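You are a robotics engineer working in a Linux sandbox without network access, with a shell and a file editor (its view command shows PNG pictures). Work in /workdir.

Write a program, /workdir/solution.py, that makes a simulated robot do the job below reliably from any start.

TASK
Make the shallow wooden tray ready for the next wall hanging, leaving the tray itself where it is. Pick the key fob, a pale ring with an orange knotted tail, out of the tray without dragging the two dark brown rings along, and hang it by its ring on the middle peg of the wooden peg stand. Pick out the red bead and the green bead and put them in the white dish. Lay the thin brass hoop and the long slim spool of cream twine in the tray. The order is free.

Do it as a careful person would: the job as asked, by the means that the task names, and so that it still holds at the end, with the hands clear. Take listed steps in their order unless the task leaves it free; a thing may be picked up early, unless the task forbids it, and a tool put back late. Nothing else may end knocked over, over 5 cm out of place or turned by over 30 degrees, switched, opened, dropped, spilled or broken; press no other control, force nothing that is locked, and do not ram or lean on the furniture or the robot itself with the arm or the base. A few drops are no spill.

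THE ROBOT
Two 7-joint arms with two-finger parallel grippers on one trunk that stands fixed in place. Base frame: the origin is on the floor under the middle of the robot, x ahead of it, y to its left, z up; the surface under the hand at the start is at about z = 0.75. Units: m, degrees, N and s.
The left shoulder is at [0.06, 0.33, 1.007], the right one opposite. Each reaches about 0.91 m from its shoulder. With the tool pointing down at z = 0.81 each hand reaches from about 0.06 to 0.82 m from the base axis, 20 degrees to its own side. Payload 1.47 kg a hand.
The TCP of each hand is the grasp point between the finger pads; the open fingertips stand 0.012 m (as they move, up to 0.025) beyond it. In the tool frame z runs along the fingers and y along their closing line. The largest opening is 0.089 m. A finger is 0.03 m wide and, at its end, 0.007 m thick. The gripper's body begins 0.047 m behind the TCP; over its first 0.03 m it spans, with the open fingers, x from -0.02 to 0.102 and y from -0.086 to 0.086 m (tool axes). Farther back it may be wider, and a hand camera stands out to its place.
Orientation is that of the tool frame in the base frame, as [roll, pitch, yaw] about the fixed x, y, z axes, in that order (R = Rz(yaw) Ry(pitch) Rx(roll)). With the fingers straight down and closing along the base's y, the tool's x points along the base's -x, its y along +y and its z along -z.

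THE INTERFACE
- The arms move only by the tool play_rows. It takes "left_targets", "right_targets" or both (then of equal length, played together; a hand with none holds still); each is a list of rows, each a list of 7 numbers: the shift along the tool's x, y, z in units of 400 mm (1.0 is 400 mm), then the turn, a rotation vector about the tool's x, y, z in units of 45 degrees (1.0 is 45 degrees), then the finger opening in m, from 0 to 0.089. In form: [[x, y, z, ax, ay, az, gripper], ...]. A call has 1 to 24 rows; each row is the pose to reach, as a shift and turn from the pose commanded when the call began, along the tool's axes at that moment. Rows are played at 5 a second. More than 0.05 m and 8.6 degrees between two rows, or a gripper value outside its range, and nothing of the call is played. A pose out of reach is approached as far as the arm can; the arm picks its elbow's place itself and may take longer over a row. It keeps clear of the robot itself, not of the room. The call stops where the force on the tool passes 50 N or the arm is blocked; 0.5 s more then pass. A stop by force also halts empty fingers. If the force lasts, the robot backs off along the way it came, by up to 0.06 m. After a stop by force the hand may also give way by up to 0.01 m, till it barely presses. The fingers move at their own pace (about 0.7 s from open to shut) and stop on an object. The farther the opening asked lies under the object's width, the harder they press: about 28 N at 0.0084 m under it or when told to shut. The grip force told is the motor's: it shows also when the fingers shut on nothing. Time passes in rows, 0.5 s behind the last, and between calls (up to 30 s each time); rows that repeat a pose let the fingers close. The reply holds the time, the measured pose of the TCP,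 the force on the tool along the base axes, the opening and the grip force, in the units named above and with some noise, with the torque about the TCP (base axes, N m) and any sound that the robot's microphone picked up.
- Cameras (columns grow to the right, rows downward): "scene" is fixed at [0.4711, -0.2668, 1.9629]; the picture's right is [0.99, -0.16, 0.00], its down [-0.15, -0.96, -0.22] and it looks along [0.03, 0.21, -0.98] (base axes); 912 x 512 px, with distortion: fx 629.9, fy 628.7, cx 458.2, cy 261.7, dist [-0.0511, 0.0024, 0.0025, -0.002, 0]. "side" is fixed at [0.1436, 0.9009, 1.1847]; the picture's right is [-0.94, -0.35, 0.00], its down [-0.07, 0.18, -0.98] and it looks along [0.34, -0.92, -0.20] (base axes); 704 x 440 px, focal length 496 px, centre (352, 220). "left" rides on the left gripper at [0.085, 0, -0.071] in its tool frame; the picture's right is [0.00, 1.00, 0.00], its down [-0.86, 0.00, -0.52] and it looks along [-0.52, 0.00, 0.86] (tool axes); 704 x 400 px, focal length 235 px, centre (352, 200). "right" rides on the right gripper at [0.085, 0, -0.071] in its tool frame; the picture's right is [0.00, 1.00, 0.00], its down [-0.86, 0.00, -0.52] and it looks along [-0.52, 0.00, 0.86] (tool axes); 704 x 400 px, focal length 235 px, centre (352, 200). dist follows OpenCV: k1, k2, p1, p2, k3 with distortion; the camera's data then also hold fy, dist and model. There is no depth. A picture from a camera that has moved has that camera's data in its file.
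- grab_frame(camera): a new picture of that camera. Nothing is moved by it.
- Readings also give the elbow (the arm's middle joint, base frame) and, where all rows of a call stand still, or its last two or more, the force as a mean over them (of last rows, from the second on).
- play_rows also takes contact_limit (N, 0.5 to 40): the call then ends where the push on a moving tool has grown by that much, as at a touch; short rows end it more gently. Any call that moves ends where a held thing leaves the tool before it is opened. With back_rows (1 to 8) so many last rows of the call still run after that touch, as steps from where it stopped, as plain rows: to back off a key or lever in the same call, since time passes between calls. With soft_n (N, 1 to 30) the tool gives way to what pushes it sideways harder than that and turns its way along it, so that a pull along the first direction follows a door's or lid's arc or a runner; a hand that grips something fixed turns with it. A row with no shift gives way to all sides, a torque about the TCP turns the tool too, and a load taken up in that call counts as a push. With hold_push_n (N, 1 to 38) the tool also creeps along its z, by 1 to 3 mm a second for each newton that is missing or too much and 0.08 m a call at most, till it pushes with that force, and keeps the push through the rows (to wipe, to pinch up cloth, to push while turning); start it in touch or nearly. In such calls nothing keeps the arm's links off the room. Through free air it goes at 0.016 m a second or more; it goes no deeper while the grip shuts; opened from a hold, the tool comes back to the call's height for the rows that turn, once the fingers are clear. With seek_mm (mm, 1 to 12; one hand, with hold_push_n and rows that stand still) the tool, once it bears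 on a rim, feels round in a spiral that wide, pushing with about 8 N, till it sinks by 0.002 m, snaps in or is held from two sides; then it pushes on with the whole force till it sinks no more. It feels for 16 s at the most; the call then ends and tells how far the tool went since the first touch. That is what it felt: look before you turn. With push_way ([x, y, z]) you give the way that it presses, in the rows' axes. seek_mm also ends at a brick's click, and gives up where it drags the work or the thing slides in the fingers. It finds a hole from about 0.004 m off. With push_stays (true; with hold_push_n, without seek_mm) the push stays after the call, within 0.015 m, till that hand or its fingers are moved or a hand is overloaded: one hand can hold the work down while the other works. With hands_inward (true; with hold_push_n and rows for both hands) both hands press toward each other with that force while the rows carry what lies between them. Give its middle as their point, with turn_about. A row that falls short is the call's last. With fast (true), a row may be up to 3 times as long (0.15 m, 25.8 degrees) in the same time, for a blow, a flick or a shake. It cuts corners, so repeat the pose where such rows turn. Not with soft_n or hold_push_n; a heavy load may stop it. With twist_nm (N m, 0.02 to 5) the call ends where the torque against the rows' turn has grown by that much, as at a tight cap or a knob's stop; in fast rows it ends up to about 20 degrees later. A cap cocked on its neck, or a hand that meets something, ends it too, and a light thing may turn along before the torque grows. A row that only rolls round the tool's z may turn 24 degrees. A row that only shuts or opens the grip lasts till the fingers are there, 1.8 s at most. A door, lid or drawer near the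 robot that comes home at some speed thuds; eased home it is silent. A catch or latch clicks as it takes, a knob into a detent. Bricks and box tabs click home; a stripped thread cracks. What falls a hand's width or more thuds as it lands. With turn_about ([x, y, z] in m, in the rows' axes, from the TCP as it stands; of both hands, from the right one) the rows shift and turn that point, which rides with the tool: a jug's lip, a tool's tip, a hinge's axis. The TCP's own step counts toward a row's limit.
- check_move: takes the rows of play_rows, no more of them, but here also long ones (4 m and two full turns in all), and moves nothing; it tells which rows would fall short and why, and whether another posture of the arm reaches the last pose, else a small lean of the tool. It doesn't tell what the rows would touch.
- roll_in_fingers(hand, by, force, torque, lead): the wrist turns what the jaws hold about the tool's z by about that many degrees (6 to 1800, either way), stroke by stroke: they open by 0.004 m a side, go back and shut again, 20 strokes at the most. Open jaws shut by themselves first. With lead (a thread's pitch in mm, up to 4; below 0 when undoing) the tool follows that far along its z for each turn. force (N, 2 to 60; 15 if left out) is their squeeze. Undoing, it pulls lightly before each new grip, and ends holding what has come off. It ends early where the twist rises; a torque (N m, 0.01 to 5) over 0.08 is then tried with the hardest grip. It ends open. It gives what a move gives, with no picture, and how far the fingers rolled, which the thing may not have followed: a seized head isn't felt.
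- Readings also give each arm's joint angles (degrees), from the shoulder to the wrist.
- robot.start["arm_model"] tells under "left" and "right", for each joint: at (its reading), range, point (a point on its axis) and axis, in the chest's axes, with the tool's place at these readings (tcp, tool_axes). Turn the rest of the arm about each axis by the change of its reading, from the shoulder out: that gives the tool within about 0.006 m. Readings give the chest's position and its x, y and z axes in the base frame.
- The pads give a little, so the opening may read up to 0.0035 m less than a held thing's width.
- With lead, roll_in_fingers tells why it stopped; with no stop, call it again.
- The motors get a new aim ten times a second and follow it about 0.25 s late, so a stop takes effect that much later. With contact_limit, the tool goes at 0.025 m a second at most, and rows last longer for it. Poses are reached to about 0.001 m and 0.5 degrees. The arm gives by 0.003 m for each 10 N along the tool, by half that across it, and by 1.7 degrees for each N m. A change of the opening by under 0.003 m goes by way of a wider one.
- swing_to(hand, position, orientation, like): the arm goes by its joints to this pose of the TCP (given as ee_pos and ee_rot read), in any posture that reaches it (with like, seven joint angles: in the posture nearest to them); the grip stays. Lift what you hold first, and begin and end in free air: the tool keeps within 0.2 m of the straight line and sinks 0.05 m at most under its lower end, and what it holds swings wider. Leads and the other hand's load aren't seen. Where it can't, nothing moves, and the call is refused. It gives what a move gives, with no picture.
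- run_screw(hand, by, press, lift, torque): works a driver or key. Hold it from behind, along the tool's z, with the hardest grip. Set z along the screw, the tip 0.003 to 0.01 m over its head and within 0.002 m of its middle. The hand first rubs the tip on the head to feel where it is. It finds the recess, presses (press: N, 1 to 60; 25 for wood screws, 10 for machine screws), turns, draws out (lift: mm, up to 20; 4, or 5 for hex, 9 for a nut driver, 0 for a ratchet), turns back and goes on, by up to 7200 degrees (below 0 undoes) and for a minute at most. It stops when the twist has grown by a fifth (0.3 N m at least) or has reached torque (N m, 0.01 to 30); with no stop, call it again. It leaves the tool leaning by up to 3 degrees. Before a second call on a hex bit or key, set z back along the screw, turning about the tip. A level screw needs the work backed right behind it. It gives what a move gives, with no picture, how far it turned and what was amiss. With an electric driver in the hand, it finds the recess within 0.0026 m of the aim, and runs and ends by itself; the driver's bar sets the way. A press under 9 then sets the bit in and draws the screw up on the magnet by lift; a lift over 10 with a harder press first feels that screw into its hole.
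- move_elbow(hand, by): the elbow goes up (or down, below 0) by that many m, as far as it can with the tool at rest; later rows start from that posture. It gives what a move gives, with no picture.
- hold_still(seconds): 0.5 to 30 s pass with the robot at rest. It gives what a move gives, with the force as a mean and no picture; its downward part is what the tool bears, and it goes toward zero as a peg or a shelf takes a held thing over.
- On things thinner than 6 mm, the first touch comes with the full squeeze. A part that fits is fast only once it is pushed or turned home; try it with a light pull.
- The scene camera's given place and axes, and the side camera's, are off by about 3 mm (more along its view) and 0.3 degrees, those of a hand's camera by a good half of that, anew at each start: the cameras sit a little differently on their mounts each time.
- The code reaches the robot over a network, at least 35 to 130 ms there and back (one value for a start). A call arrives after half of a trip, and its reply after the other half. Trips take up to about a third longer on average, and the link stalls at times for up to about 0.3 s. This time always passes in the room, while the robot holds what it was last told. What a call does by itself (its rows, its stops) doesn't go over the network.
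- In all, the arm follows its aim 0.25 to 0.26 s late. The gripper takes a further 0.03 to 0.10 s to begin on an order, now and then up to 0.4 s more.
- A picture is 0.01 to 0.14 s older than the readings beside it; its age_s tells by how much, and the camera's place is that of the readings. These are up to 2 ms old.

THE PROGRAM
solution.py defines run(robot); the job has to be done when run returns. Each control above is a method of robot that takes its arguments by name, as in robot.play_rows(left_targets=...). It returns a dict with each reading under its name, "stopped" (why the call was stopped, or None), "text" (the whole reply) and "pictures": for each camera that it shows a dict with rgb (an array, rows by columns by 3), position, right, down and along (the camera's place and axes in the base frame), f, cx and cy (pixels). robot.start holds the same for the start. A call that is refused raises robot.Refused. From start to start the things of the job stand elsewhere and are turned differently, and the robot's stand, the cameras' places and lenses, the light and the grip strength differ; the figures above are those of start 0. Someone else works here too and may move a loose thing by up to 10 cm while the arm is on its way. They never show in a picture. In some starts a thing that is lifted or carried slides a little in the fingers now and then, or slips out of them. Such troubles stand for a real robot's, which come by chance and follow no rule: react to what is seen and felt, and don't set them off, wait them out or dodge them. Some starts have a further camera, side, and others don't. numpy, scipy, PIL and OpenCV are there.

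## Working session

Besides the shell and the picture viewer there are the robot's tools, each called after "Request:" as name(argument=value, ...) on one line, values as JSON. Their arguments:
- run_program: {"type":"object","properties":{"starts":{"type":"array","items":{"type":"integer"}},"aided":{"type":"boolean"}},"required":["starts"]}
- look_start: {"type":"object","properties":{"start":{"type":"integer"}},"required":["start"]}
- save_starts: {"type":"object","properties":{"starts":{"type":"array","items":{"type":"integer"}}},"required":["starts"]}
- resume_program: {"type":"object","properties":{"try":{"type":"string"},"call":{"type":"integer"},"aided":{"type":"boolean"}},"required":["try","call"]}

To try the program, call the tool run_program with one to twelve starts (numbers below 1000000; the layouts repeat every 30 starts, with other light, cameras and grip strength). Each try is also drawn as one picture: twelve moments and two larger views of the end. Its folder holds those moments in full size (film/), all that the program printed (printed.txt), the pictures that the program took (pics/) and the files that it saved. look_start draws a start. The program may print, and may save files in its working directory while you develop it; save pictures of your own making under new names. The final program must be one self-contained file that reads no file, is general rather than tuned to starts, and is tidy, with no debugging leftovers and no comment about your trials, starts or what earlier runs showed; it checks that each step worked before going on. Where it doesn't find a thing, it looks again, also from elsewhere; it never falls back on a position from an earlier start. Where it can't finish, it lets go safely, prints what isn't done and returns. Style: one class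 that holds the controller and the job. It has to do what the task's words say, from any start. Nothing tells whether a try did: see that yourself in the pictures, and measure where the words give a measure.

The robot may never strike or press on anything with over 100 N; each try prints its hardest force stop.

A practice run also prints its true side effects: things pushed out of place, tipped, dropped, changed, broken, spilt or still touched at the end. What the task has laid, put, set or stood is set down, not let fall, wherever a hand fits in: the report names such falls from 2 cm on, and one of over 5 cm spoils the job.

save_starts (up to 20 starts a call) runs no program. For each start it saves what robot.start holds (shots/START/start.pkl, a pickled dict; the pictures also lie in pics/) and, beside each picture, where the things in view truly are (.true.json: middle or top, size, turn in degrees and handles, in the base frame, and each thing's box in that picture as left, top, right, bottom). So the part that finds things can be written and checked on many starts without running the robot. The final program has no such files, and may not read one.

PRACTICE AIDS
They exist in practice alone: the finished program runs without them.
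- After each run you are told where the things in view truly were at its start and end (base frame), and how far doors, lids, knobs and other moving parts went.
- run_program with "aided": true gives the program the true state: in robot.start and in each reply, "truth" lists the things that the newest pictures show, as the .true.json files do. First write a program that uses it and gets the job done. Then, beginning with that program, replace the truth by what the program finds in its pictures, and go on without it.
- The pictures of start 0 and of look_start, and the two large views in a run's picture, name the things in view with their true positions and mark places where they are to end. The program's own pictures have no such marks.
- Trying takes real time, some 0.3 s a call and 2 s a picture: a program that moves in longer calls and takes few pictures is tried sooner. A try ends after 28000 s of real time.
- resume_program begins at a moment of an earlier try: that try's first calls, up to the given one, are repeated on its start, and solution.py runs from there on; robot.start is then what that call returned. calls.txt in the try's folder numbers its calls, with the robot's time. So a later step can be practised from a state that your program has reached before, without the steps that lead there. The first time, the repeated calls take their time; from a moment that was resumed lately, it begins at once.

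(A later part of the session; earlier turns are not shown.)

Request:
run_program(starts=[7,8,9,10,11,12], aided=true)

```text
start 7: the program ran to its end; ended at 264 s after 124 calls; force stops 0; side effects: none; picture: runs/019_start7/film.png
truly, at the start (base frame, m): knotted key fob middle [0.447, 0.032, 0.761], turned 171.0 degrees; middle peg top [0.775, -0.23, 1.138], turned -90.0 degrees; wooden bead middle [0.368, 0.014, 0.767], turned 81.0 degrees; bead dish middle [0.61, -0.13, 0.767], turned 90.0 degrees; wooden bead middle [0.378, 0.078, 0.767], turned 81.0 degrees; brass hoop middle [0.407, -0.394, 0.752], turned 3.0 degrees; ring tray top [0.406, -0.002, 0.755], turned 81.0 degrees; twine spool middle [0.764, 0.22, 0.77], turned -124.0 degrees; ring tray middle [0.406, -0.002, 0.763], turned 81.0 degrees; small wooden ring middle [0.433, -0.087, 0.761], turned 81.0 degrees; large wooden ring middle [0.36, -0.071, 0.761], turned 81.0 degrees
truly, at the end (base frame, m): knotted key fob middle [0.77, -0.231, 1.08], turned -91.0 degrees; middle peg top [0.775, -0.23, 1.138], turned -90.0 degrees; wooden bead middle [0.593, -0.156, 0.766], turned 109.0 degrees; bead dish middle [0.61, -0.13, 0.767], turned 90.0 degrees; wooden bead middle [0.645, -0.118, 0.766], turned 126.0 degrees; brass hoop middle [0.412, 0.042, 0.758], turned 3.0 degrees; ring tray top [0.406, -0.002, 0.755], turned 81.0 degrees; twine spool middle [0.425, -0.025, 0.781], turned 172.0 degrees; ring tray middle [0.406, -0.002, 0.763], turned 81.0 degrees; small wooden ring middle [0.434, -0.087, 0.761], turned 81.0 degrees; large wooden ring middle [0.36, -0.071, 0.761], turned 81.0 degrees; half-knotted macrame middle [0.482, 0.483, 0.762], turned 90.0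 degrees; working cord middle [0.343, 0.464, 0.741]; working cord middle [0.35, 0.434, 0.738]; working cord middle [0.341, 0.444, 0.733]; working cord middle [0.339, 0.479, 0.734]
truly, parts that move: phone side button slides from 0 (shut) to 1 (open) mm: -0 at the start, -0 to -0 on the way, -0 at the end
-0.9, 1.3, -1.7] w=0.0888 F=[0.4, -0.2, -0.3] j=[31, -15, 11, 162, 11, 7, -7]   
   TRUTH pic 24 twine spool [0.426, -0.032, 0.81] -> [0.425, -0.025, 0.781] yaw 172.0 tilt 95
  pic 24 right
    find spool in 24 half 0.12: e=(-0.1,-1.1) a=104/172 s=0.81 | e=(92.6,9.7) a=90/172 s=0.29 0.6s
    find tray in 24 half 0.1: e=(-0.5,-1.1) a=81/81 s=0.66 | e=(51.3,34.1) a=175/81 s=0.46 1.3s
    rings ['e=(0.4,-3.7) a=2/81 s=0.69', 'e=(39.7,170.7) a=2/81 s=0.46']
== spool
  t=243.7 r n=3 [0.363, -0.077, 0.865, 39.825, 25.0] e=[0.4, 0.7, 0.0] w=0.0888 F=[0.0, 0.3, -1.1] j=[32, -16, 10, 163, 11, 8, -8]   
  pic 25 right
    find spool in 25 half 0.12: e=(0.0,-0.9) a=104/172 s=0.83 | e=(92.1,7.5) a=90/172 s=0.30 0.5s
    find tray in 25 half 0.1: e=(-0.4,-0.9) a=81/81 s=0.67 | e=(47.0,31.9) a=172/81 s=0.46 0.9s
    rings ['e=(1.0,-3.5) a=1/81 s=0.69', 'e=(39.7,170.7) a=2/81 s=0.46']
== hoop
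  t=246.7 r n=4 [0.356, -0.016, 0.865, 46.549, 25.0] e=[0.3, 0.7, -0.4] w=0.0888 F=[-0.3, -0.4, -0.1] j=[34, -8, 15, 156, 8, 7, -6]   
  pic 26 right
    find hoop in 26 half 0.12: e=(-0.9,-0.6) a=2/3 s=0.69 | e=(121.4,-54.5) a=1/3 s=0.15 0.1s
    find tray in 26 half 0.1: e=(-1.3,-1.6) a=81/81 s=0.69 | e=(45.1,33.1) a=172/81 s=0.49 1.2s
    rings ['e=(-1.6,-2.7) a=2/81 s=0.60', 'e=(40.1,170.6) a=1/81 s=0.48']
== fob
  t=251.2 r n=13 [0.596, -0.229, 1.077, 0.014, 89.919] e=[-0.6, 1.8, 0.2] w=0.0888 F=[-0.5, 0.1, -0.3] j=[25, 10, -4, 147, 23, -68, -8]   
  pic 27 right
    find stand in 27 half 0.12: e=(2.1,-0.3) a=-0/0 s=0.66 | e=(2.1,-0.3) a=-0/0 s=0.66 1.5s
    tail 1.00
== green bead
  t=256.4 swing [0.379, -0.44, 1.1, 0.152, 15.2] j=[-3, -40, -14, 133, -5, 72, -14] 
  t=259.5 r n=13 [0.57, -0.146, 0.864, 19.792, 24.8] e=[2.6, -1.3, -2.8] w=0.0888 F=[-0.2, -1.2, -0.7] j=[15, 11, 4, 133, -4, 12, 3]   
  pic 28 right
    find green bead in 28 half 0.12: e=(-0.9,0.4) a=3/126 s=0.94 | e=(-53.4,2.4) a=0/90 s=0.00 0.1s
    find dish in 28 half 0.1: e=(-0.0,-0.5) a=1/90 s=0.80 0.0s
== red bead
  t=261.1 r n=4 [0.516, -0.182, 0.865, 18.216, 25.0] e=[0.0, -1.8, -0.9] w=0.0888 F=[-1.1, 0.0, 0.7] j=[13, 0, 5, 146, 1, 8, -1]   
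  pic 29 right
    find red bead in 29 half 0.12: e=(-0.4,-0.1) a=1/109 s=0.88 | e=(-119.4,-34.6) a=0/90 s=0.00 0.1s
    find dish in 29 half 0.1: e=(-1.9,-2.5) a=4/90 s=0.78 | e=(-35.0,-7.4) a=1/90 s=0.29 0.1s
  t=264.3 r n=12 [0.38, -0.441, 1.101, 0.013, 15.0] e=[0.5, -2.6, 1.6] w=0.0888 F=[0.6, -1.0, -0.3] j=[-4, -40, -13, 132, -4, 72, -14]   
All is in its place.

start 8: the program ran to its end; ended at 305 s after 143 calls; force stops 0; side effects: none; picture: runs/019_start8/film.png
truly, at the start (base frame, m): knotted key fob middle [0.405, 0.06, 0.761], turned 180.0 degrees; middle peg top [0.725, -0.18, 1.138], turned -90.0 degrees; wooden bead middle [0.33, 0.03, 0.767], turned 90.0 degrees; bead dish middle [0.56, -0.08, 0.767], turned 90.0 degrees; wooden bead middle [0.33, 0.095, 0.767], turned 90.0 degrees; brass hoop middle [0.324, -0.418, 0.752], turned -80.0 degrees; ring tray top [0.37, 0.02, 0.755], turned 90.0 degrees; twine spool middle [0.714, 0.27, 0.77], turned -124.0 degrees; ring tray middle [0.37, 0.02, 0.763], turned 90.0 degrees; small wooden ring middle [0.41, -0.06, 0.761], turned 90.0 degrees; large wooden ring middle [0.335, -0.055, 0.761], turned 90.0 degrees
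truly, at the end (base frame, m): knotted key fob middle [0.735, -0.18, 1.078], turned -91.0 degrees; middle peg top [0.725, -0.18, 1.138], turned -90.0 degrees; wooden bead middle [0.538, -0.107, 0.766], turned 104.0 degrees; bead dish middle [0.56, -0.08, 0.767], turned 90.0 degrees; wooden bead middle [0.594, -0.068, 0.766], turned 97.0 degrees; brass hoop middle [0.378, 0.068, 0.758], turned -72.0 degrees; ring tray top [0.37, 0.02, 0.755], turned 90.0 degrees; twine spool middle [0.392, -0.004, 0.781], turned 176.0 degrees; ring tray middle [0.37, 0.02, 0.763], turned 90.0 degrees; small wooden ring middle [0.41, -0.06, 0.761], turned 90.0 degrees; large wooden ring middle [0.335, -0.055, 0.761], turned 90.0 degrees; working cord middle [0.403, 0.388, 0.752]; working cord middle [0.412, 0.379, 0.752]; half-knotted macrame middle [0.432, 0.533, 0.762], turned 90.0 degrees; working cord middle [0.42, 0.371, 0.752]; working cord middle [0.427, 0.363, 0.752]
truly, parts that move: phone side button slides from 0 (shut) to 1 (open) mm: -0 at the start, -0 to -0 on the way, -0 at the end
n=14 [0.338, -0.058, 0.865, 44.233, 25.0] e=[-1.4, 0.3, 0.5] w=0.088 F=[1.3, 0.1, -0.4] j=[34, -17, 14, 164, 17, 8, -12]   
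   TRUTH pic 26 twine spool [0.394, -0.005, 0.811] -> [0.392, -0.004, 0.781] yaw 176.0 tilt 95
  pic 26 right
    find spool in 26 half 0.12: e=(-2.5,-0.7) a=108/176 s=0.76 | e=(91.3,-0.8) a=108/176 s=0.20 0.6s
    find tray in 26 half 0.1: e=(-2.7,0.2) a=90/90 s=0.70 | e=(41.7,42.3) a=4/90 s=0.51 1.3s
    rings ['e=(-3.9,-4.0) a=3/90 s=0.71', 'e=(-74.0,6.2) a=-2/90 s=0.56']
== spool
  t=283.4 r n=3 [0.332, -0.061, 0.865, 44.658, 25.0] e=[0.3, 0.6, 0.4] w=0.088 F=[0.7, -0.3, -0.4] j=[35, -18, 13, 165, 17, 9, -12]   
  pic 27 right
    find spool in 27 half 0.12: e=(-2.5,-0.3) a=108/176 s=0.78 | e=(90.7,-0.7) a=109/176 s=0.20 0.4s
    find tray in 27 half 0.1: e=(-1.7,-0.7) a=90/90 s=0.69 | e=(39.7,42.1) a=2/90 s=0.47 1.0s
    rings ['e=(-3.3,-3.9) a=-1/90 s=0.74', 'e=(-74.0,6.2) a=-2/90 s=0.56']
== hoop
  t=286.4 r n=4 [0.325, 0.005, 0.865, 51.6, 25.0] e=[-0.7, 1.1, 0.8] w=0.088 F=[-0.2, -0.1, 0.1] j=[35, -10, 20, 156, 12, 8, -9]   
  pic 28 right
    find hoop in 28 half 0.12: e=(-2.5,-0.7) a=0/-72 s=0.67 | e=(107.2,-37.7) a=-2/-72 s=0.18 0.0s
    find tray in 28 half 0.1: e=(-2.7,-1.6) a=90/90 s=0.72 | e=(39.8,39.3) a=2/90 s=0.46 1.3s
    rings ['e=(-3.3,-4.3) a=-1/90 s=0.62', 'e=(-74.0,6.2) a=-2/90 s=0.56']
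== fob
  t=291.4 r n=14 [0.544, -0.178, 1.077, 0.174, 89.904] e=[0.2, 0.2, -0.5] w=0.088 F=[0.3, -0.5, 0.2] j=[17, 8, 19, 150, 37, -73, -15]   
  pic 29 right
    find stand in 29 half 0.12: e=(-0.6,2.4) a=0/0 s=0.60 | e=(-0.6,2.4) a=-0/0 s=0.60 1.6s
    tail 1.00
== green bead
  t=296.7 swing [0.38, -0.44, 1.1, 0.126, 15.2] j=[-10, -40, -9, 133, -1, 72, -18] 
  t=299.9 r n=13 [0.519, -0.102, 0.864, 26.348, 24.9] e=[-0.2, -0.3, -1.2] w=0.088 F=[0.5, 0.3, 0.1] j=[8, 6, 18, 140, -7, 10, 6]   
  pic 30 right
    find green bead in 30 half 0.12: e=(-3.1,1.8) a=3/97 s=0.96 | e=(82.1,8.6) a=0/97 s=0.00 0.1s
    find dish in 30 half 0.1: e=(-1.6,0.8) a=0/90 s=0.81 0.1s
== red bead
  t=301.6 r n=4 [0.463, -0.141, 0.865, 25.256, 24.9] e=[0.0, -1.7, 0.0] w=0.088 F=[-0.3, 0.3, 0.3] j=[8, -6, 19, 153, 9, 8, -7]   
  pic 31 right
    find red bead in 31 half 0.12: e=(-2.2,1.1) a=3/104 s=0.94 | e=(-108.2,-39.4) a=0/91 s=0.00 0.1s
    find dish in 31 half 0.1: e=(-3.6,-1.2) a=1/90 s=0.81 0.1s
  t=305.0 r n=12 [0.38, -0.44, 1.1, -0.063, 15.0] e=[0.1, 0.6, 0.0] w=0.088 F=[0.2, -1.3, 0.4] j=[-11, -39, -8, 133, 0, 72, -18]   
All is in its place.

start 9: the program ran to its end; ended at 285 s after 133 calls; force stops 0; side effects: none; picture: runs/019_start9/film.png
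truly, at the start (base frame, m): knotted key fob middle [0.445, 0.052, 0.761], turned -179.0 degrees; middle peg top [0.775, -0.23, 1.138], turned -90.0 degrees; wooden bead middle [0.371, 0.02, 0.767], turned 91.0 degrees; bead dish middle [0.61, -0.13, 0.767], turned 90.0 degrees; wooden bead middle [0.369, 0.085, 0.767], turned 91.0 degrees; brass hoop middle [0.36, -0.245, 0.752], turned 179.0 degrees; ring tray top [0.411, 0.011, 0.755], turned 91.0 degrees; twine spool middle [0.764, 0.22, 0.77], turned -124.0 degrees; ring tray middle [0.411, 0.011, 0.763], turned 91.0 degrees; small wooden ring middle [0.453, -0.068, 0.761], turned 91.0 degrees; large wooden ring middle [0.378, -0.065, 0.761], turned 91.0 degrees
truly, at the end (base frame, m): knotted key fob middle [0.786, -0.23, 1.078], turned -90.0 degrees; middle peg top [0.775, -0.23, 1.138], turned -90.0 degrees; wooden bead middle [0.592, -0.155, 0.766], turned 114.0 degrees; bead dish middle [0.61, -0.13, 0.767], turned 90.0 degrees; wooden bead middle [0.643, -0.116, 0.766], turned 96.0 degrees; brass hoop middle [0.421, 0.054, 0.758], turned 180.0 degrees; ring tray top [0.411, 0.011, 0.755], turned 91.0 degrees; twine spool middle [0.439, 0.04, 0.778], turned 128.0 degrees; ring tray middle [0.411, 0.011, 0.763], turned 91.0 degrees; small wooden ring middle [0.453, -0.068, 0.761], turned 91.0 degrees; large wooden ring middle [0.378, -0.065, 0.761], turned 91.0 degrees; half-knotted macrame middle [0.482, 0.483, 0.762], turned 90.0 degrees; working cord middle [0.343, 0.464, 0.741]; working cord middle [0.35, 0.434, 0.738]; working cord middle [0.341, 0.444, 0.733]; working cord middle [0.339, 0.479, 0.734]
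truly, parts that move: phone side button slides from 0 (shut) to 1 (open) mm: -0 at the start, -0 to -0 on the way, -0 at the end
n=15 [0.38, -0.016, 0.865, 44.437, 25.0] e=[-2.0, -0.8, -0.6] w=0.0889 F=[-0.2, 0.2, -0.6] j=[33, -5, 13, 153, 6, 8, -4]   
   TRUTH pic 25 twine spool [0.432, 0.034, 0.848] -> [0.439, 0.04, 0.778] yaw 128.0 tilt 92
  pic 25 right
    find spool in 25 half 0.12: e=(3.0,-4.4) a=117/128 s=0.82 | e=(85.9,-1.0) a=90/128 s=0.52 0.6s
    find tray in 25 half 0.1: e=(0.8,-1.7) a=91/91 s=0.69 | e=(33.7,37.2) a=-0/91 s=0.47 1.4s
    rings ['e=(-1.1,-8.1) a=-1/91 s=0.72', 'e=(-2.4,-1.4) a=3/91 s=0.82']
== spool
  t=263.1 r n=3 [0.384, -0.02, 0.865, 43.815, 25.0] e=[0.9, -0.1, 0.6] w=0.0889 F=[-0.1, 0.5, -0.4] j=[32, -5, 12, 152, 6, 8, -5]   
  pic 26 right
    find spool in 26 half 0.12: e=(3.3,-3.6) a=115/128 s=0.81 | e=(87.4,-4.0) a=89/128 s=0.51 0.6s
    find tray in 26 half 0.1: e=(0.5,-1.7) a=92/91 s=0.70 | e=(33.8,37.3) a=0/91 s=0.47 1.2s
    rings ['e=(-1.3,-8.0) a=0/91 s=0.68', 'e=(-2.4,-1.8) a=-1/91 s=0.86']
== hoop
  t=266.3 r n=3 [0.367, -0.006, 0.865, 46.572, 24.85] e=[0.9, -0.6, 0.6] w=0.0889 F=[-0.4, 0.0, 0.3] j=[34, -6, 14, 153, 5, 8, -4]   
  pic 27 right
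    find hoop in 27 half 0.12: e=(1.2,-1.7) a=-1/180 s=0.65 | e=(101.0,-38.0) a=3/180 s=0.17 0.1s
    find tray in 27 half 0.1: e=(0.5,-1.7) a=92/91 s=0.71 | e=(32.2,38.3) a=1/91 s=0.50 1.2s
    rings ['e=(-1.8,-6.7) a=0/91 s=0.64', 'e=(-1.6,-0.7) a=0/91 s=0.78']
== fob
  t=271.0 r n=13 [0.594, -0.233, 1.078, -0.183, 90.15] e=[-0.9, -2.7, 1.1] w=0.0889 F=[0.0, -0.5, -0.7] j=[15, 10, 6, 147, 22, -69, -9]   
  pic 28 right
    find stand in 28 half 0.12: e=(0.4,-1.9) a=-1/0 s=0.65 | e=(0.3,-1.8) a=-1/0 s=0.65 1.5s
    tail 0.94
== green bead
  t=276.3 swing [0.38, -0.44, 1.1, 0.1, 15.1] j=[6, -42, -19, 133, -10, 73, -9] 
  t=279.5 r n=13 [0.567, -0.145, 0.864, 20.009, 24.95] e=[-0.7, -0.8, -2.2] w=0.0889 F=[0.1, 0.0, -0.5] j=[24, 10, -4, 134, 3, 11, -2]   
  pic 29 right
    find green bead in 29 half 0.12: e=(-0.2,-1.5) a=1/96 s=1.00 | e=(-53.7,0.5) a=0/90 s=0.00 0.0s
    find dish in 29 half 0.1: e=(0.1,-2.8) a=1/90 s=0.81 0.1s
== red bead
  t=281.2 r n=4 [0.517, -0.181, 0.865, 18.068, 25.0] e=[1.2, 0.4, -0.9] w=0.0889 F=[0.1, 0.6, -0.2] j=[24, 0, -6, 146, 0, 8, 0]   
  pic 30 right
    find red bead in 30 half 0.12: e=(0.0,-2.1) a=3/114 s=0.85 | e=(-109.5,-42.6) a=0/90 s=0.00 0.0s
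    find dish in 30 half 0.1: e=(-2.0,-3.4) a=3/90 s=0.81 0.1s
  t=284.5 r n=12 [0.38, -0.44, 1.101, -0.05, 15.05] e=[0.5, 1.0, 2.9] w=0.0889 F=[-0.1, -0.7, -0.5] j=[6, -42, -19, 132, -10, 73, -8]   
All is in its place.

start 10: the program ran to its end; ended at 259 s after 114 calls; force stops 0; side effects: brass hoop was let fall 4 cm into its place; picture: runs/019_start10/film.png
truly, at the start (base frame, m): knotted key fob middle [0.446, 0.127, 0.761], turned 174.0 degrees; middle peg top [0.775, -0.13, 1.138], turned -90.0 degrees; wooden bead middle [0.368, 0.105, 0.767], turned 84.0 degrees; bead dish middle [0.61, -0.03, 0.767], turned 90.0 degrees; wooden bead middle [0.375, 0.17, 0.767], turned 84.0 degrees; brass hoop middle [0.374, -0.16, 0.752], turned -14.0 degrees; ring tray top [0.407, 0.091, 0.755], turned 84.0 degrees; twine spool middle [0.764, 0.32, 0.77], turned -124.0 degrees; ring tray middle [0.407, 0.091, 0.763], turned 84.0 degrees; small wooden ring middle [0.439, 0.007, 0.761], turned 84.0 degrees; large wooden ring middle [0.365, 0.02, 0.761], turned 84.0 degrees
truly, at the end (base frame, m): knotted key fob middle [0.785, -0.13, 1.078], turned -90.0 degrees; middle peg top [0.775, -0.13, 1.138], turned -90.0 degrees; wooden bead middle [0.588, -0.061, 0.766], turned 102.0 degrees; bead dish middle [0.61, -0.03, 0.767], turned 90.0 degrees; wooden bead middle [0.647, -0.019, 0.766], turned 119.0 degrees; brass hoop middle [0.419, 0.124, 0.758], turned -11.0 degrees; ring tray top [0.407, 0.091, 0.755], turned 84.0 degrees; twine spool middle [0.432, 0.06, 0.781], turned 171.0 degrees; ring tray middle [0.407, 0.091, 0.763], turned 84.0 degrees; small wooden ring middle [0.439, 0.007, 0.761], turned 84.0 degrees; large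 wooden ring middle [0.365, 0.02, 0.761], turned 84.0 degrees; working cord middle [0.453, 0.438, 0.752]; working cord middle [0.462, 0.429, 0.752]; working cord middle [0.47, 0.421, 0.752]; working cord middle [0.477, 0.413, 0.752]; working cord middle [0.486, 0.414, 0.752]
truly, parts that move: phone side button slides from 0 (shut) to 1 (open) mm: -0 at the start, -0 to -0 on the way, -0 at the end
2.6, 0.2, 0.2] w=0.0886 F=[-0.8, -0.6, -0.5] j=[10, -5, 38, 151, 13, 8, -10]   
   TRUTH pic 23 twine spool [0.435, 0.062, 0.813] -> [0.432, 0.06, 0.781] yaw 171.0 tilt 95
  pic 23 right
    find spool in 23 half 0.12: e=(1.9,-1.2) a=102/171 s=0.79 | e=(85.1,-31.9) a=82/171 s=0.25 0.5s
    find tray in 23 half 0.1: e=(1.7,-0.0) a=84/84 s=0.69 | e=(44.9,30.9) a=173/84 s=0.46 1.3s
    rings ['e=(2.2,-4.8) a=3/84 s=0.72', 'e=(-74.6,11.0) a=0/84 s=0.49']
== spool
  t=236.3 r n=3 [0.378, 0.001, 0.865, 46.081, 25.05] e=[-0.8, -0.0, 0.0] w=0.0886 F=[0.2, 0.2, -0.4] j=[10, -4, 38, 151, 12, 8, -9]   
  pic 24 right
    find spool in 24 half 0.12: e=(2.2,-1.5) a=102/171 s=0.78 | e=(84.5,-34.5) a=81/171 s=0.26 0.6s
    find tray in 24 half 0.1: e=(1.8,-0.6) a=84/84 s=0.69 | e=(45.3,31.0) a=173/84 s=0.46 1.4s
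    rings ['e=(2.6,-4.9) a=1/84 s=0.71', 'e=(-74.6,11.0) a=0/84 s=0.49']
== hoop
  t=239.9 r n=4 [0.371, 0.061, 0.865, 51.419, 25.1] e=[-0.3, -0.2, 0.2] w=0.0886 F=[-0.2, -0.2, -0.3] j=[10, 4, 40, 142, -12, 9, 10]   
  pic 25 right
    find hoop in 25 half 0.12: e=(2.3,-0.6) a=-1/-11 s=0.79 | e=(105.2,-80.8) a=2/-11 s=0.18 0.1s
    find tray in 25 half 0.1: e=(1.4,-1.8) a=84/84 s=0.70 | e=(43.5,28.7) a=172/84 s=0.50 1.4s
    rings ['e=(0.7,-4.6) a=2/84 s=0.60', 'e=(34.4,173.2) a=1/84 s=0.51']
== fob
  t=245.1 r n=14 [0.595, -0.129, 1.077, -0.131, 90.017] e=[0.4, 0.8, -0.2] w=0.0886 F=[0.1, -0.8, -0.9] j=[-76, -49, 99, 142, 26, -44, 32]   
  pic 26 right
    find stand in 26 half 0.12: e=(1.8,-1.2) a=-0/0 s=0.66 | e=(1.7,-1.3) a=-0/0 s=0.66 1.5s
    tail 1.00
== green bead
  t=249.9 swing [0.38, -0.44, 1.1, 0.174, 15.3] j=[-14, -39, -6, 133, 2, 71, -20] 
  t=253.5 r n=15 [0.577, -0.057, 0.865, 27.81, 25.0] e=[-0.8, 0.3, 0.0] w=0.0886 F=[-0.2, 1.1, 0.2] j=[8, 18, 19, 124, -16, 15, 12]   
  pic 27 right
    find green bead in 27 half 0.12: e=(1.2,-0.7) a=-0/119 s=0.91 | e=(98.7,-0.7) a=0/119 s=0.00 0.1s
    find dish in 27 half 0.1: e=(1.6,-1.1) a=1/90 s=0.82 0.1s
== red bead
  t=255.2 r n=4 [0.518, -0.098, 0.865, 26.839, 24.9] e=[-0.1, -0.6, 0.4] w=0.0886 F=[-0.1, -0.4, 0.1] j=[3, 6, 22, 139, -9, 10, 7]   
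  pic 28 right
    find red bead in 28 half 0.12: e=(1.5,-0.7) a=4/102 s=0.92 | e=(-57.5,-44.7) a=0/90 s=0.00 0.0s
    find dish in 28 half 0.1: e=(-0.2,-2.6) a=-1/90 s=0.81 | e=(-32.7,41.0) a=1/90 s=0.25 0.1s
  t=258.7 r n=13 [0.38, -0.44, 1.1, 0.037, 15.0] e=[0.1, 0.3, -0.4] w=0.0886 F=[-0.4, -0.8, 0.2] j=[-16, -39, -5, 133, 2, 72, -20]   
All is in its place.

start 11: the program ran to its end; ended at 274 s after 130 calls; force stops 0; side effects: none; picture: runs/019_start11/film.png
truly, at the start (base frame, m): knotted key fob middle [0.405, 0.01, 0.761], turned -180.0 degrees; middle peg top [0.725, -0.23, 1.138], turned -90.0 degrees; wooden bead middle [0.33, -0.02, 0.767], turned 90.0 degrees; bead dish middle [0.56, -0.13, 0.767], turned 90.0 degrees; wooden bead middle [0.33, 0.045, 0.767], turned 90.0 degrees; brass hoop middle [0.335, -0.252, 0.752], turned 148.0 degrees; ring tray top [0.37, -0.03, 0.755], turned 90.0 degrees; twine spool middle [0.714, 0.22, 0.77], turned -124.0 degrees; ring tray middle [0.37, -0.03, 0.763], turned 90.0 degrees; small wooden ring middle [0.41, -0.11, 0.761], turned 90.0 degrees; large wooden ring middle [0.335, -0.105, 0.761], turned 90.0 degrees
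truly, at the end (base frame, m): knotted key fob middle [0.736, -0.233, 1.079], turned -88.0 degrees; middle peg top [0.725, -0.23, 1.138], turned -90.0 degrees; wooden bead middle [0.597, -0.121, 0.766], turned 80.0 degrees; bead dish middle [0.56, -0.13, 0.767], turned 90.0 degrees; wooden bead middle [0.543, -0.155, 0.766], turned 126.0 degrees; brass hoop middle [0.371, 0.014, 0.758], turned 150.0 degrees; ring tray top [0.37, -0.03, 0.755], turned 90.0 degrees; twine spool middle [0.393, -0.057, 0.781], turned -180.0 degrees; ring tray middle [0.37, -0.03, 0.763], turned 90.0 degrees; small wooden ring middle [0.411, -0.112, 0.761], turned 90.0 degrees; large wooden ring middle [0.335, -0.105, 0.761], turned 90.0 degrees; half-knotted macrame middle [0.432, 0.483, 0.762], turned 90.0 degrees; working cord middle [0.403, 0.338, 0.752]; working cord middle [0.412, 0.329, 0.752]; working cord middle [0.299, 0.434, 0.738]; working cord middle [0.293, 0.464, 0.741]
truly, parts that move: phone side button slides from 0 (shut) to 1 (open) mm: -0 at the start, -0 to -0 on the way, -0 at the end
2, -23]   
  t=249.8 r n=13 [0.333, -0.105, 0.863, 39.342, 24.9] e=[-1.5, 3.1, -3.2] w=0.0888 F=[-0.3, -0.3, 0.1] j=[39, -24, 2, 170, 2, 9, 0]   
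   TRUTH pic 24 twine spool [0.399, -0.059, 0.812] -> [0.393, -0.057, 0.781] yaw -180.0 tilt 95
  pic 24 right
    find spool in 24 half 0.12: e=(2.8,-3.3) a=113/-180 s=0.78 0.6s
    find tray in 24 half 0.1: e=(1.7,-0.6) a=89/90 s=0.74 | e=(43.9,41.5) a=3/90 s=0.53 1.4s
    rings ['e=(1.8,-5.4) a=3/90 s=0.77', 'e=(18.0,178.4) a=2/90 s=0.51']
== spool
  t=253.2 r n=3 [0.333, -0.11, 0.865, 38.784, 25.15] e=[0.4, 0.8, -0.5] w=0.0888 F=[0.0, 0.0, 0.0] j=[38, -26, 1, 171, 2, 9, -1]   
  pic 25 right
    find spool in 25 half 0.12: e=(2.5,-1.6) a=112/-180 s=0.80 | e=(27.2,90.3) a=65/-180 s=0.31 0.5s
    find tray in 25 half 0.1: e=(0.8,-1.5) a=90/90 s=0.75 | e=(44.4,42.6) a=3/90 s=0.53 1.3s
    rings ['e=(0.1,-5.5) a=1/90 s=0.80', 'e=(18.0,178.4) a=2/90 s=0.51']
== hoop
  t=256.6 r n=4 [0.319, -0.046, 0.866, 47.613, 24.85] e=[1.6, 0.1, 2.2] w=0.0888 F=[0.2, -0.5, -0.8] j=[46, -18, 2, 164, 4, 9, -3]   
  pic 26 right
    find hoop in 26 half 0.12: e=(1.7,-0.8) a=0/150 s=0.79 | e=(128.6,-34.1) a=-2/150 s=0.18 0.1s
    find tray in 26 half 0.1: e=(-0.2,-0.5) a=90/90 s=0.73 | e=(40.7,39.5) a=1/90 s=0.52 1.3s
    rings ['e=(-0.8,-5.2) a=-1/90 s=0.64', 'e=(17.9,177.7) a=1/90 s=0.50']
== fob
  t=261.4 r n=13 [0.544, -0.232, 1.077, -0.281, 89.982] e=[-0.7, -1.9, -0.1] w=0.0888 F=[0.0, 0.5, -0.2] j=[6, 4, 20, 156, 27, -72, -10]   
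  pic 27 right
    find stand in 27 half 0.12: e=(0.3,-1.4) a=-0/0 s=0.68 | e=(0.3,-1.4) a=-0/0 s=0.68 1.6s
    tail 0.97
== green bead
  t=266.7 swing [0.38, -0.44, 1.1, 0.126, 15.2] j=[8, -43, -21, 133, -12, 73, -7] 
  t=269.4 r n=11 [0.467, -0.183, 0.863, 19.731, 24.9] e=[-2.9, 1.3, -3.5] w=0.0888 F=[-0.7, 0.6, 0.6] j=[25, -8, -6, 156, -5, 7, 4]   
  pic 28 right
    find green bead in 28 half 0.12: e=(1.7,-1.2) a=2/126 s=1.00 | e=(-103.8,-39.2) a=0/90 s=0.00 0.1s
    find dish in 28 half 0.1: e=(-0.9,-3.1) a=1/90 s=0.80 0.1s
== red bead
  t=271.1 r n=4 [0.524, -0.151, 0.865, 21.087, 24.85] e=[1.6, 0.3, 0.7] w=0.0888 F=[-0.5, -0.2, -1.2] j=[27, 3, -6, 143, 1, 10, -1]   
  pic 29 right
    find red bead in 29 half 0.12: e=(0.6,-1.7) a=3/80 s=0.79 | e=(-48.9,-4.2) a=0/90 s=0.00 0.1s
    find dish in 29 half 0.1: e=(0.7,-1.6) a=1/90 s=0.78 0.1s
  t=274.2 r n=12 [0.381, -0.441, 1.1, 0.026, 14.95] e=[2.7, -2.4, -1.0] w=0.0888 F=[1.1, 0.4, -0.3] j=[8, -42, -21, 132, -11, 73, -8]   
All is in its place.

start 12: the program ran to its end; ended at 461 s after 216 calls; force stops 0; side effects: none; picture: runs/019_start12/film.png
truly, at the start (base frame, m): knotted key fob middle [0.232, 0.026, 0.761], turned -4.0 degrees; middle peg top [0.675, -0.18, 1.138], turned -90.0 degrees; wooden bead middle [0.308, 0.052, 0.767], turned -94.0 degrees; bead dish middle [0.51, -0.08, 0.767], turned 90.0 degrees; wooden bead middle [0.304, -0.013, 0.767], turned -94.0 degrees; brass hoop middle [0.405, -0.384, 0.752], turned -55.0 degrees; ring tray top [0.269, 0.064, 0.755], turned -94.0 degrees; twine spool middle [0.664, 0.27, 0.77], turned -124.0 degrees; ring tray middle [0.269, 0.064, 0.763], turned -94.0 degrees; small wooden ring middle [0.234, 0.146, 0.761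], turned -94.0 degrees; large wooden ring middle [0.309, 0.137, 0.761], turned -94.0 degrees
truly, at the end (base frame, m): knotted key fob middle [0.228, 0.031, 0.761], turned -4.0 degrees; middle peg top [0.675, -0.18, 1.138], turned -90.0 degrees; wooden bead middle [0.543, -0.07, 0.766], turned -66.0 degrees; bead dish middle [0.51, -0.08, 0.767], turned 90.0 degrees; wooden bead middle [0.494, -0.114, 0.766], turned -28.0 degrees; brass hoop middle [0.264, 0.015, 0.765], turned -166.0 degrees; ring tray top [0.267, 0.068, 0.755], turned -94.0 degrees; twine spool middle [0.281, 0.109, 0.785], turned 164.0 degrees; ring tray middle [0.267, 0.068, 0.763], turned -94.0 degrees; small wooden ring middle [0.232, 0.151, 0.761], turned -94.0 degrees; large wooden ring middle [0.307, 0.14, 0.761], turned -94.0 degrees; half-knotted macrame middle [0.382, 0.533, 0.762], turned 90.0 degrees; working cord middle [0.353, 0.388, 0.752]; working cord middle [0.362, 0.379, 0.752]; working cord middle [0.37, 0.371, 0.752]; working cord middle [0.386, 0.364, 0.752]
truly, parts that move: phone side button slides from 0 (shut) to 1 (open) mm: -0 at the start, -0 to -0 on the way, -0 at the end
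 w=0.0503 F=[-0.1, 0.1, 0.2] j=[-47, -40, 16, 132, 20, 75, -37]   
  t=441.5 r n=16 [0.238, 0.014, 0.866, 62.815, 24.85] e=[1.5, -3.7, 1.6] w=0.0885 F=[0.3, 1.6, -0.4] j=[46, -19, 22, 163, 26, 10, -19]   
   TRUTH pic 48 twine spool [0.263, 0.087, 0.852] -> [0.281, 0.109, 0.785] yaw 164.0 tilt 91
  pic 48 right
    find spool in 48 half 0.12: e=(1.4,0.5) a=82/164 s=0.85 0.6s
    find tray in 48 half 0.1: e=(0.8,1.9) a=85/-94 s=0.70 | e=(40.5,-50.2) a=169/-94 s=0.31 1.0s
    rings ['e=(3.2,-1.4) a=1/-94 s=0.77', 'e=(2.8,-1.4) a=2/-94 s=0.53']
    find fob in 48 half 0.12: e=(-7.4,8.7) a=94/86 s=0.52 | e=(24.7,-85.5) a=-46/86 s=0.52 1.3s
== spool
  t=445.7 r n=3 [0.247, 0.037, 0.866, 63.24, 25.0] e=[0.8, -1.1, 1.6] w=0.0885 F=[0.2, -0.5, -0.1] j=[44, -13, 24, 159, 24, 9, -18]   
  pic 49 right
    find spool in 49 half 0.12: e=(3.0,7.1) a=82/164 s=0.83 | e=(138.2,-13.8) a=89/164 s=0.44 0.6s
    find tray in 49 half 0.1: e=(0.9,2.9) a=86/-94 s=0.67 | e=(41.2,-48.4) a=169/-94 s=0.33 1.3s
    rings ['e=(3.2,-1.4) a=1/-94 s=0.77', 'e=(4.4,-0.4) a=4/-94 s=0.52']
    find fob in 49 half 0.12: e=(-7.3,8.1) a=94/86 s=0.55 | e=(21.1,-85.4) a=-50/86 s=0.53 1.3s
== hoop
  t=450.7 r n=5 [0.223, -0.049, 0.865, 59.778, 24.95] e=[-2.2, 0.9, -0.8] w=0.0885 F=[0.9, -0.2, -0.4] j=[50, -34, 20, 175, 30, 15, -19]   
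  pic 50 right
    find hoop in 50 half 0.12: e=(0.2,4.5) a=2/-166 s=0.83 | e=(99.1,-56.7) a=1/-166 s=0.12 0.1s
    find tray in 50 half 0.1: e=(1.2,4.3) a=85/-94 s=0.66 | e=(39.1,-39.3) a=174/-94 s=0.43 1.4s
    rings ['e=(3.2,-1.4) a=1/-94 s=0.77', 'e=(4.4,-0.4) a=4/-94 s=0.52']
    find fob in 50 half 0.12: e=(0.3,3.1) a=87/86 s=0.58 | e=(22.0,-84.0) a=-48/86 s=0.51 1.3s
== green bead
  t=455.9 r n=8 [0.426, -0.146, 0.866, 26.559, 25.15] e=[0.8, 3.7, 1.3] w=0.0885 F=[1.2, 0.2, -0.1] j=[13, -13, 17, 160, 16, 8, -11]   
  pic 51 right
    find green bead in 51 half 0.12: e=(3.0,2.4) a=2/-28 s=0.88 | e=(-93.9,-41.9) a=0/90 s=0.00 0.0s
    find dish in 51 half 0.1: e=(1.7,0.7) a=2/90 s=0.77 0.0s
== red bead
  t=457.4 r n=4 [0.475, -0.106, 0.865, 28.38, 24.95] e=[0.4, -1.5, 0.5] w=0.0885 F=[0.2, -0.3, 0.5] j=[7, -1, 22, 148, 3, 8, -2]   
  pic 52 right
    find red bead in 52 half 0.12: e=(2.5,2.7) a=-0/-66 s=0.90 | e=(-51.5,1.7) a=0/90 s=0.00 0.0s
    find dish in 52 half 0.1: e=(3.3,1.6) a=-0/90 s=0.80 0.1s
  t=461.0 r n=13 [0.379, -0.44, 1.099, -0.076, 15.0] e=[-2.2, 0.2, -2.0] w=0.0885 F=[1.2, -0.1, 0.3] j=[-13, -40, -6, 134, 0, 71, -19]   
Not in its place: fob.
```

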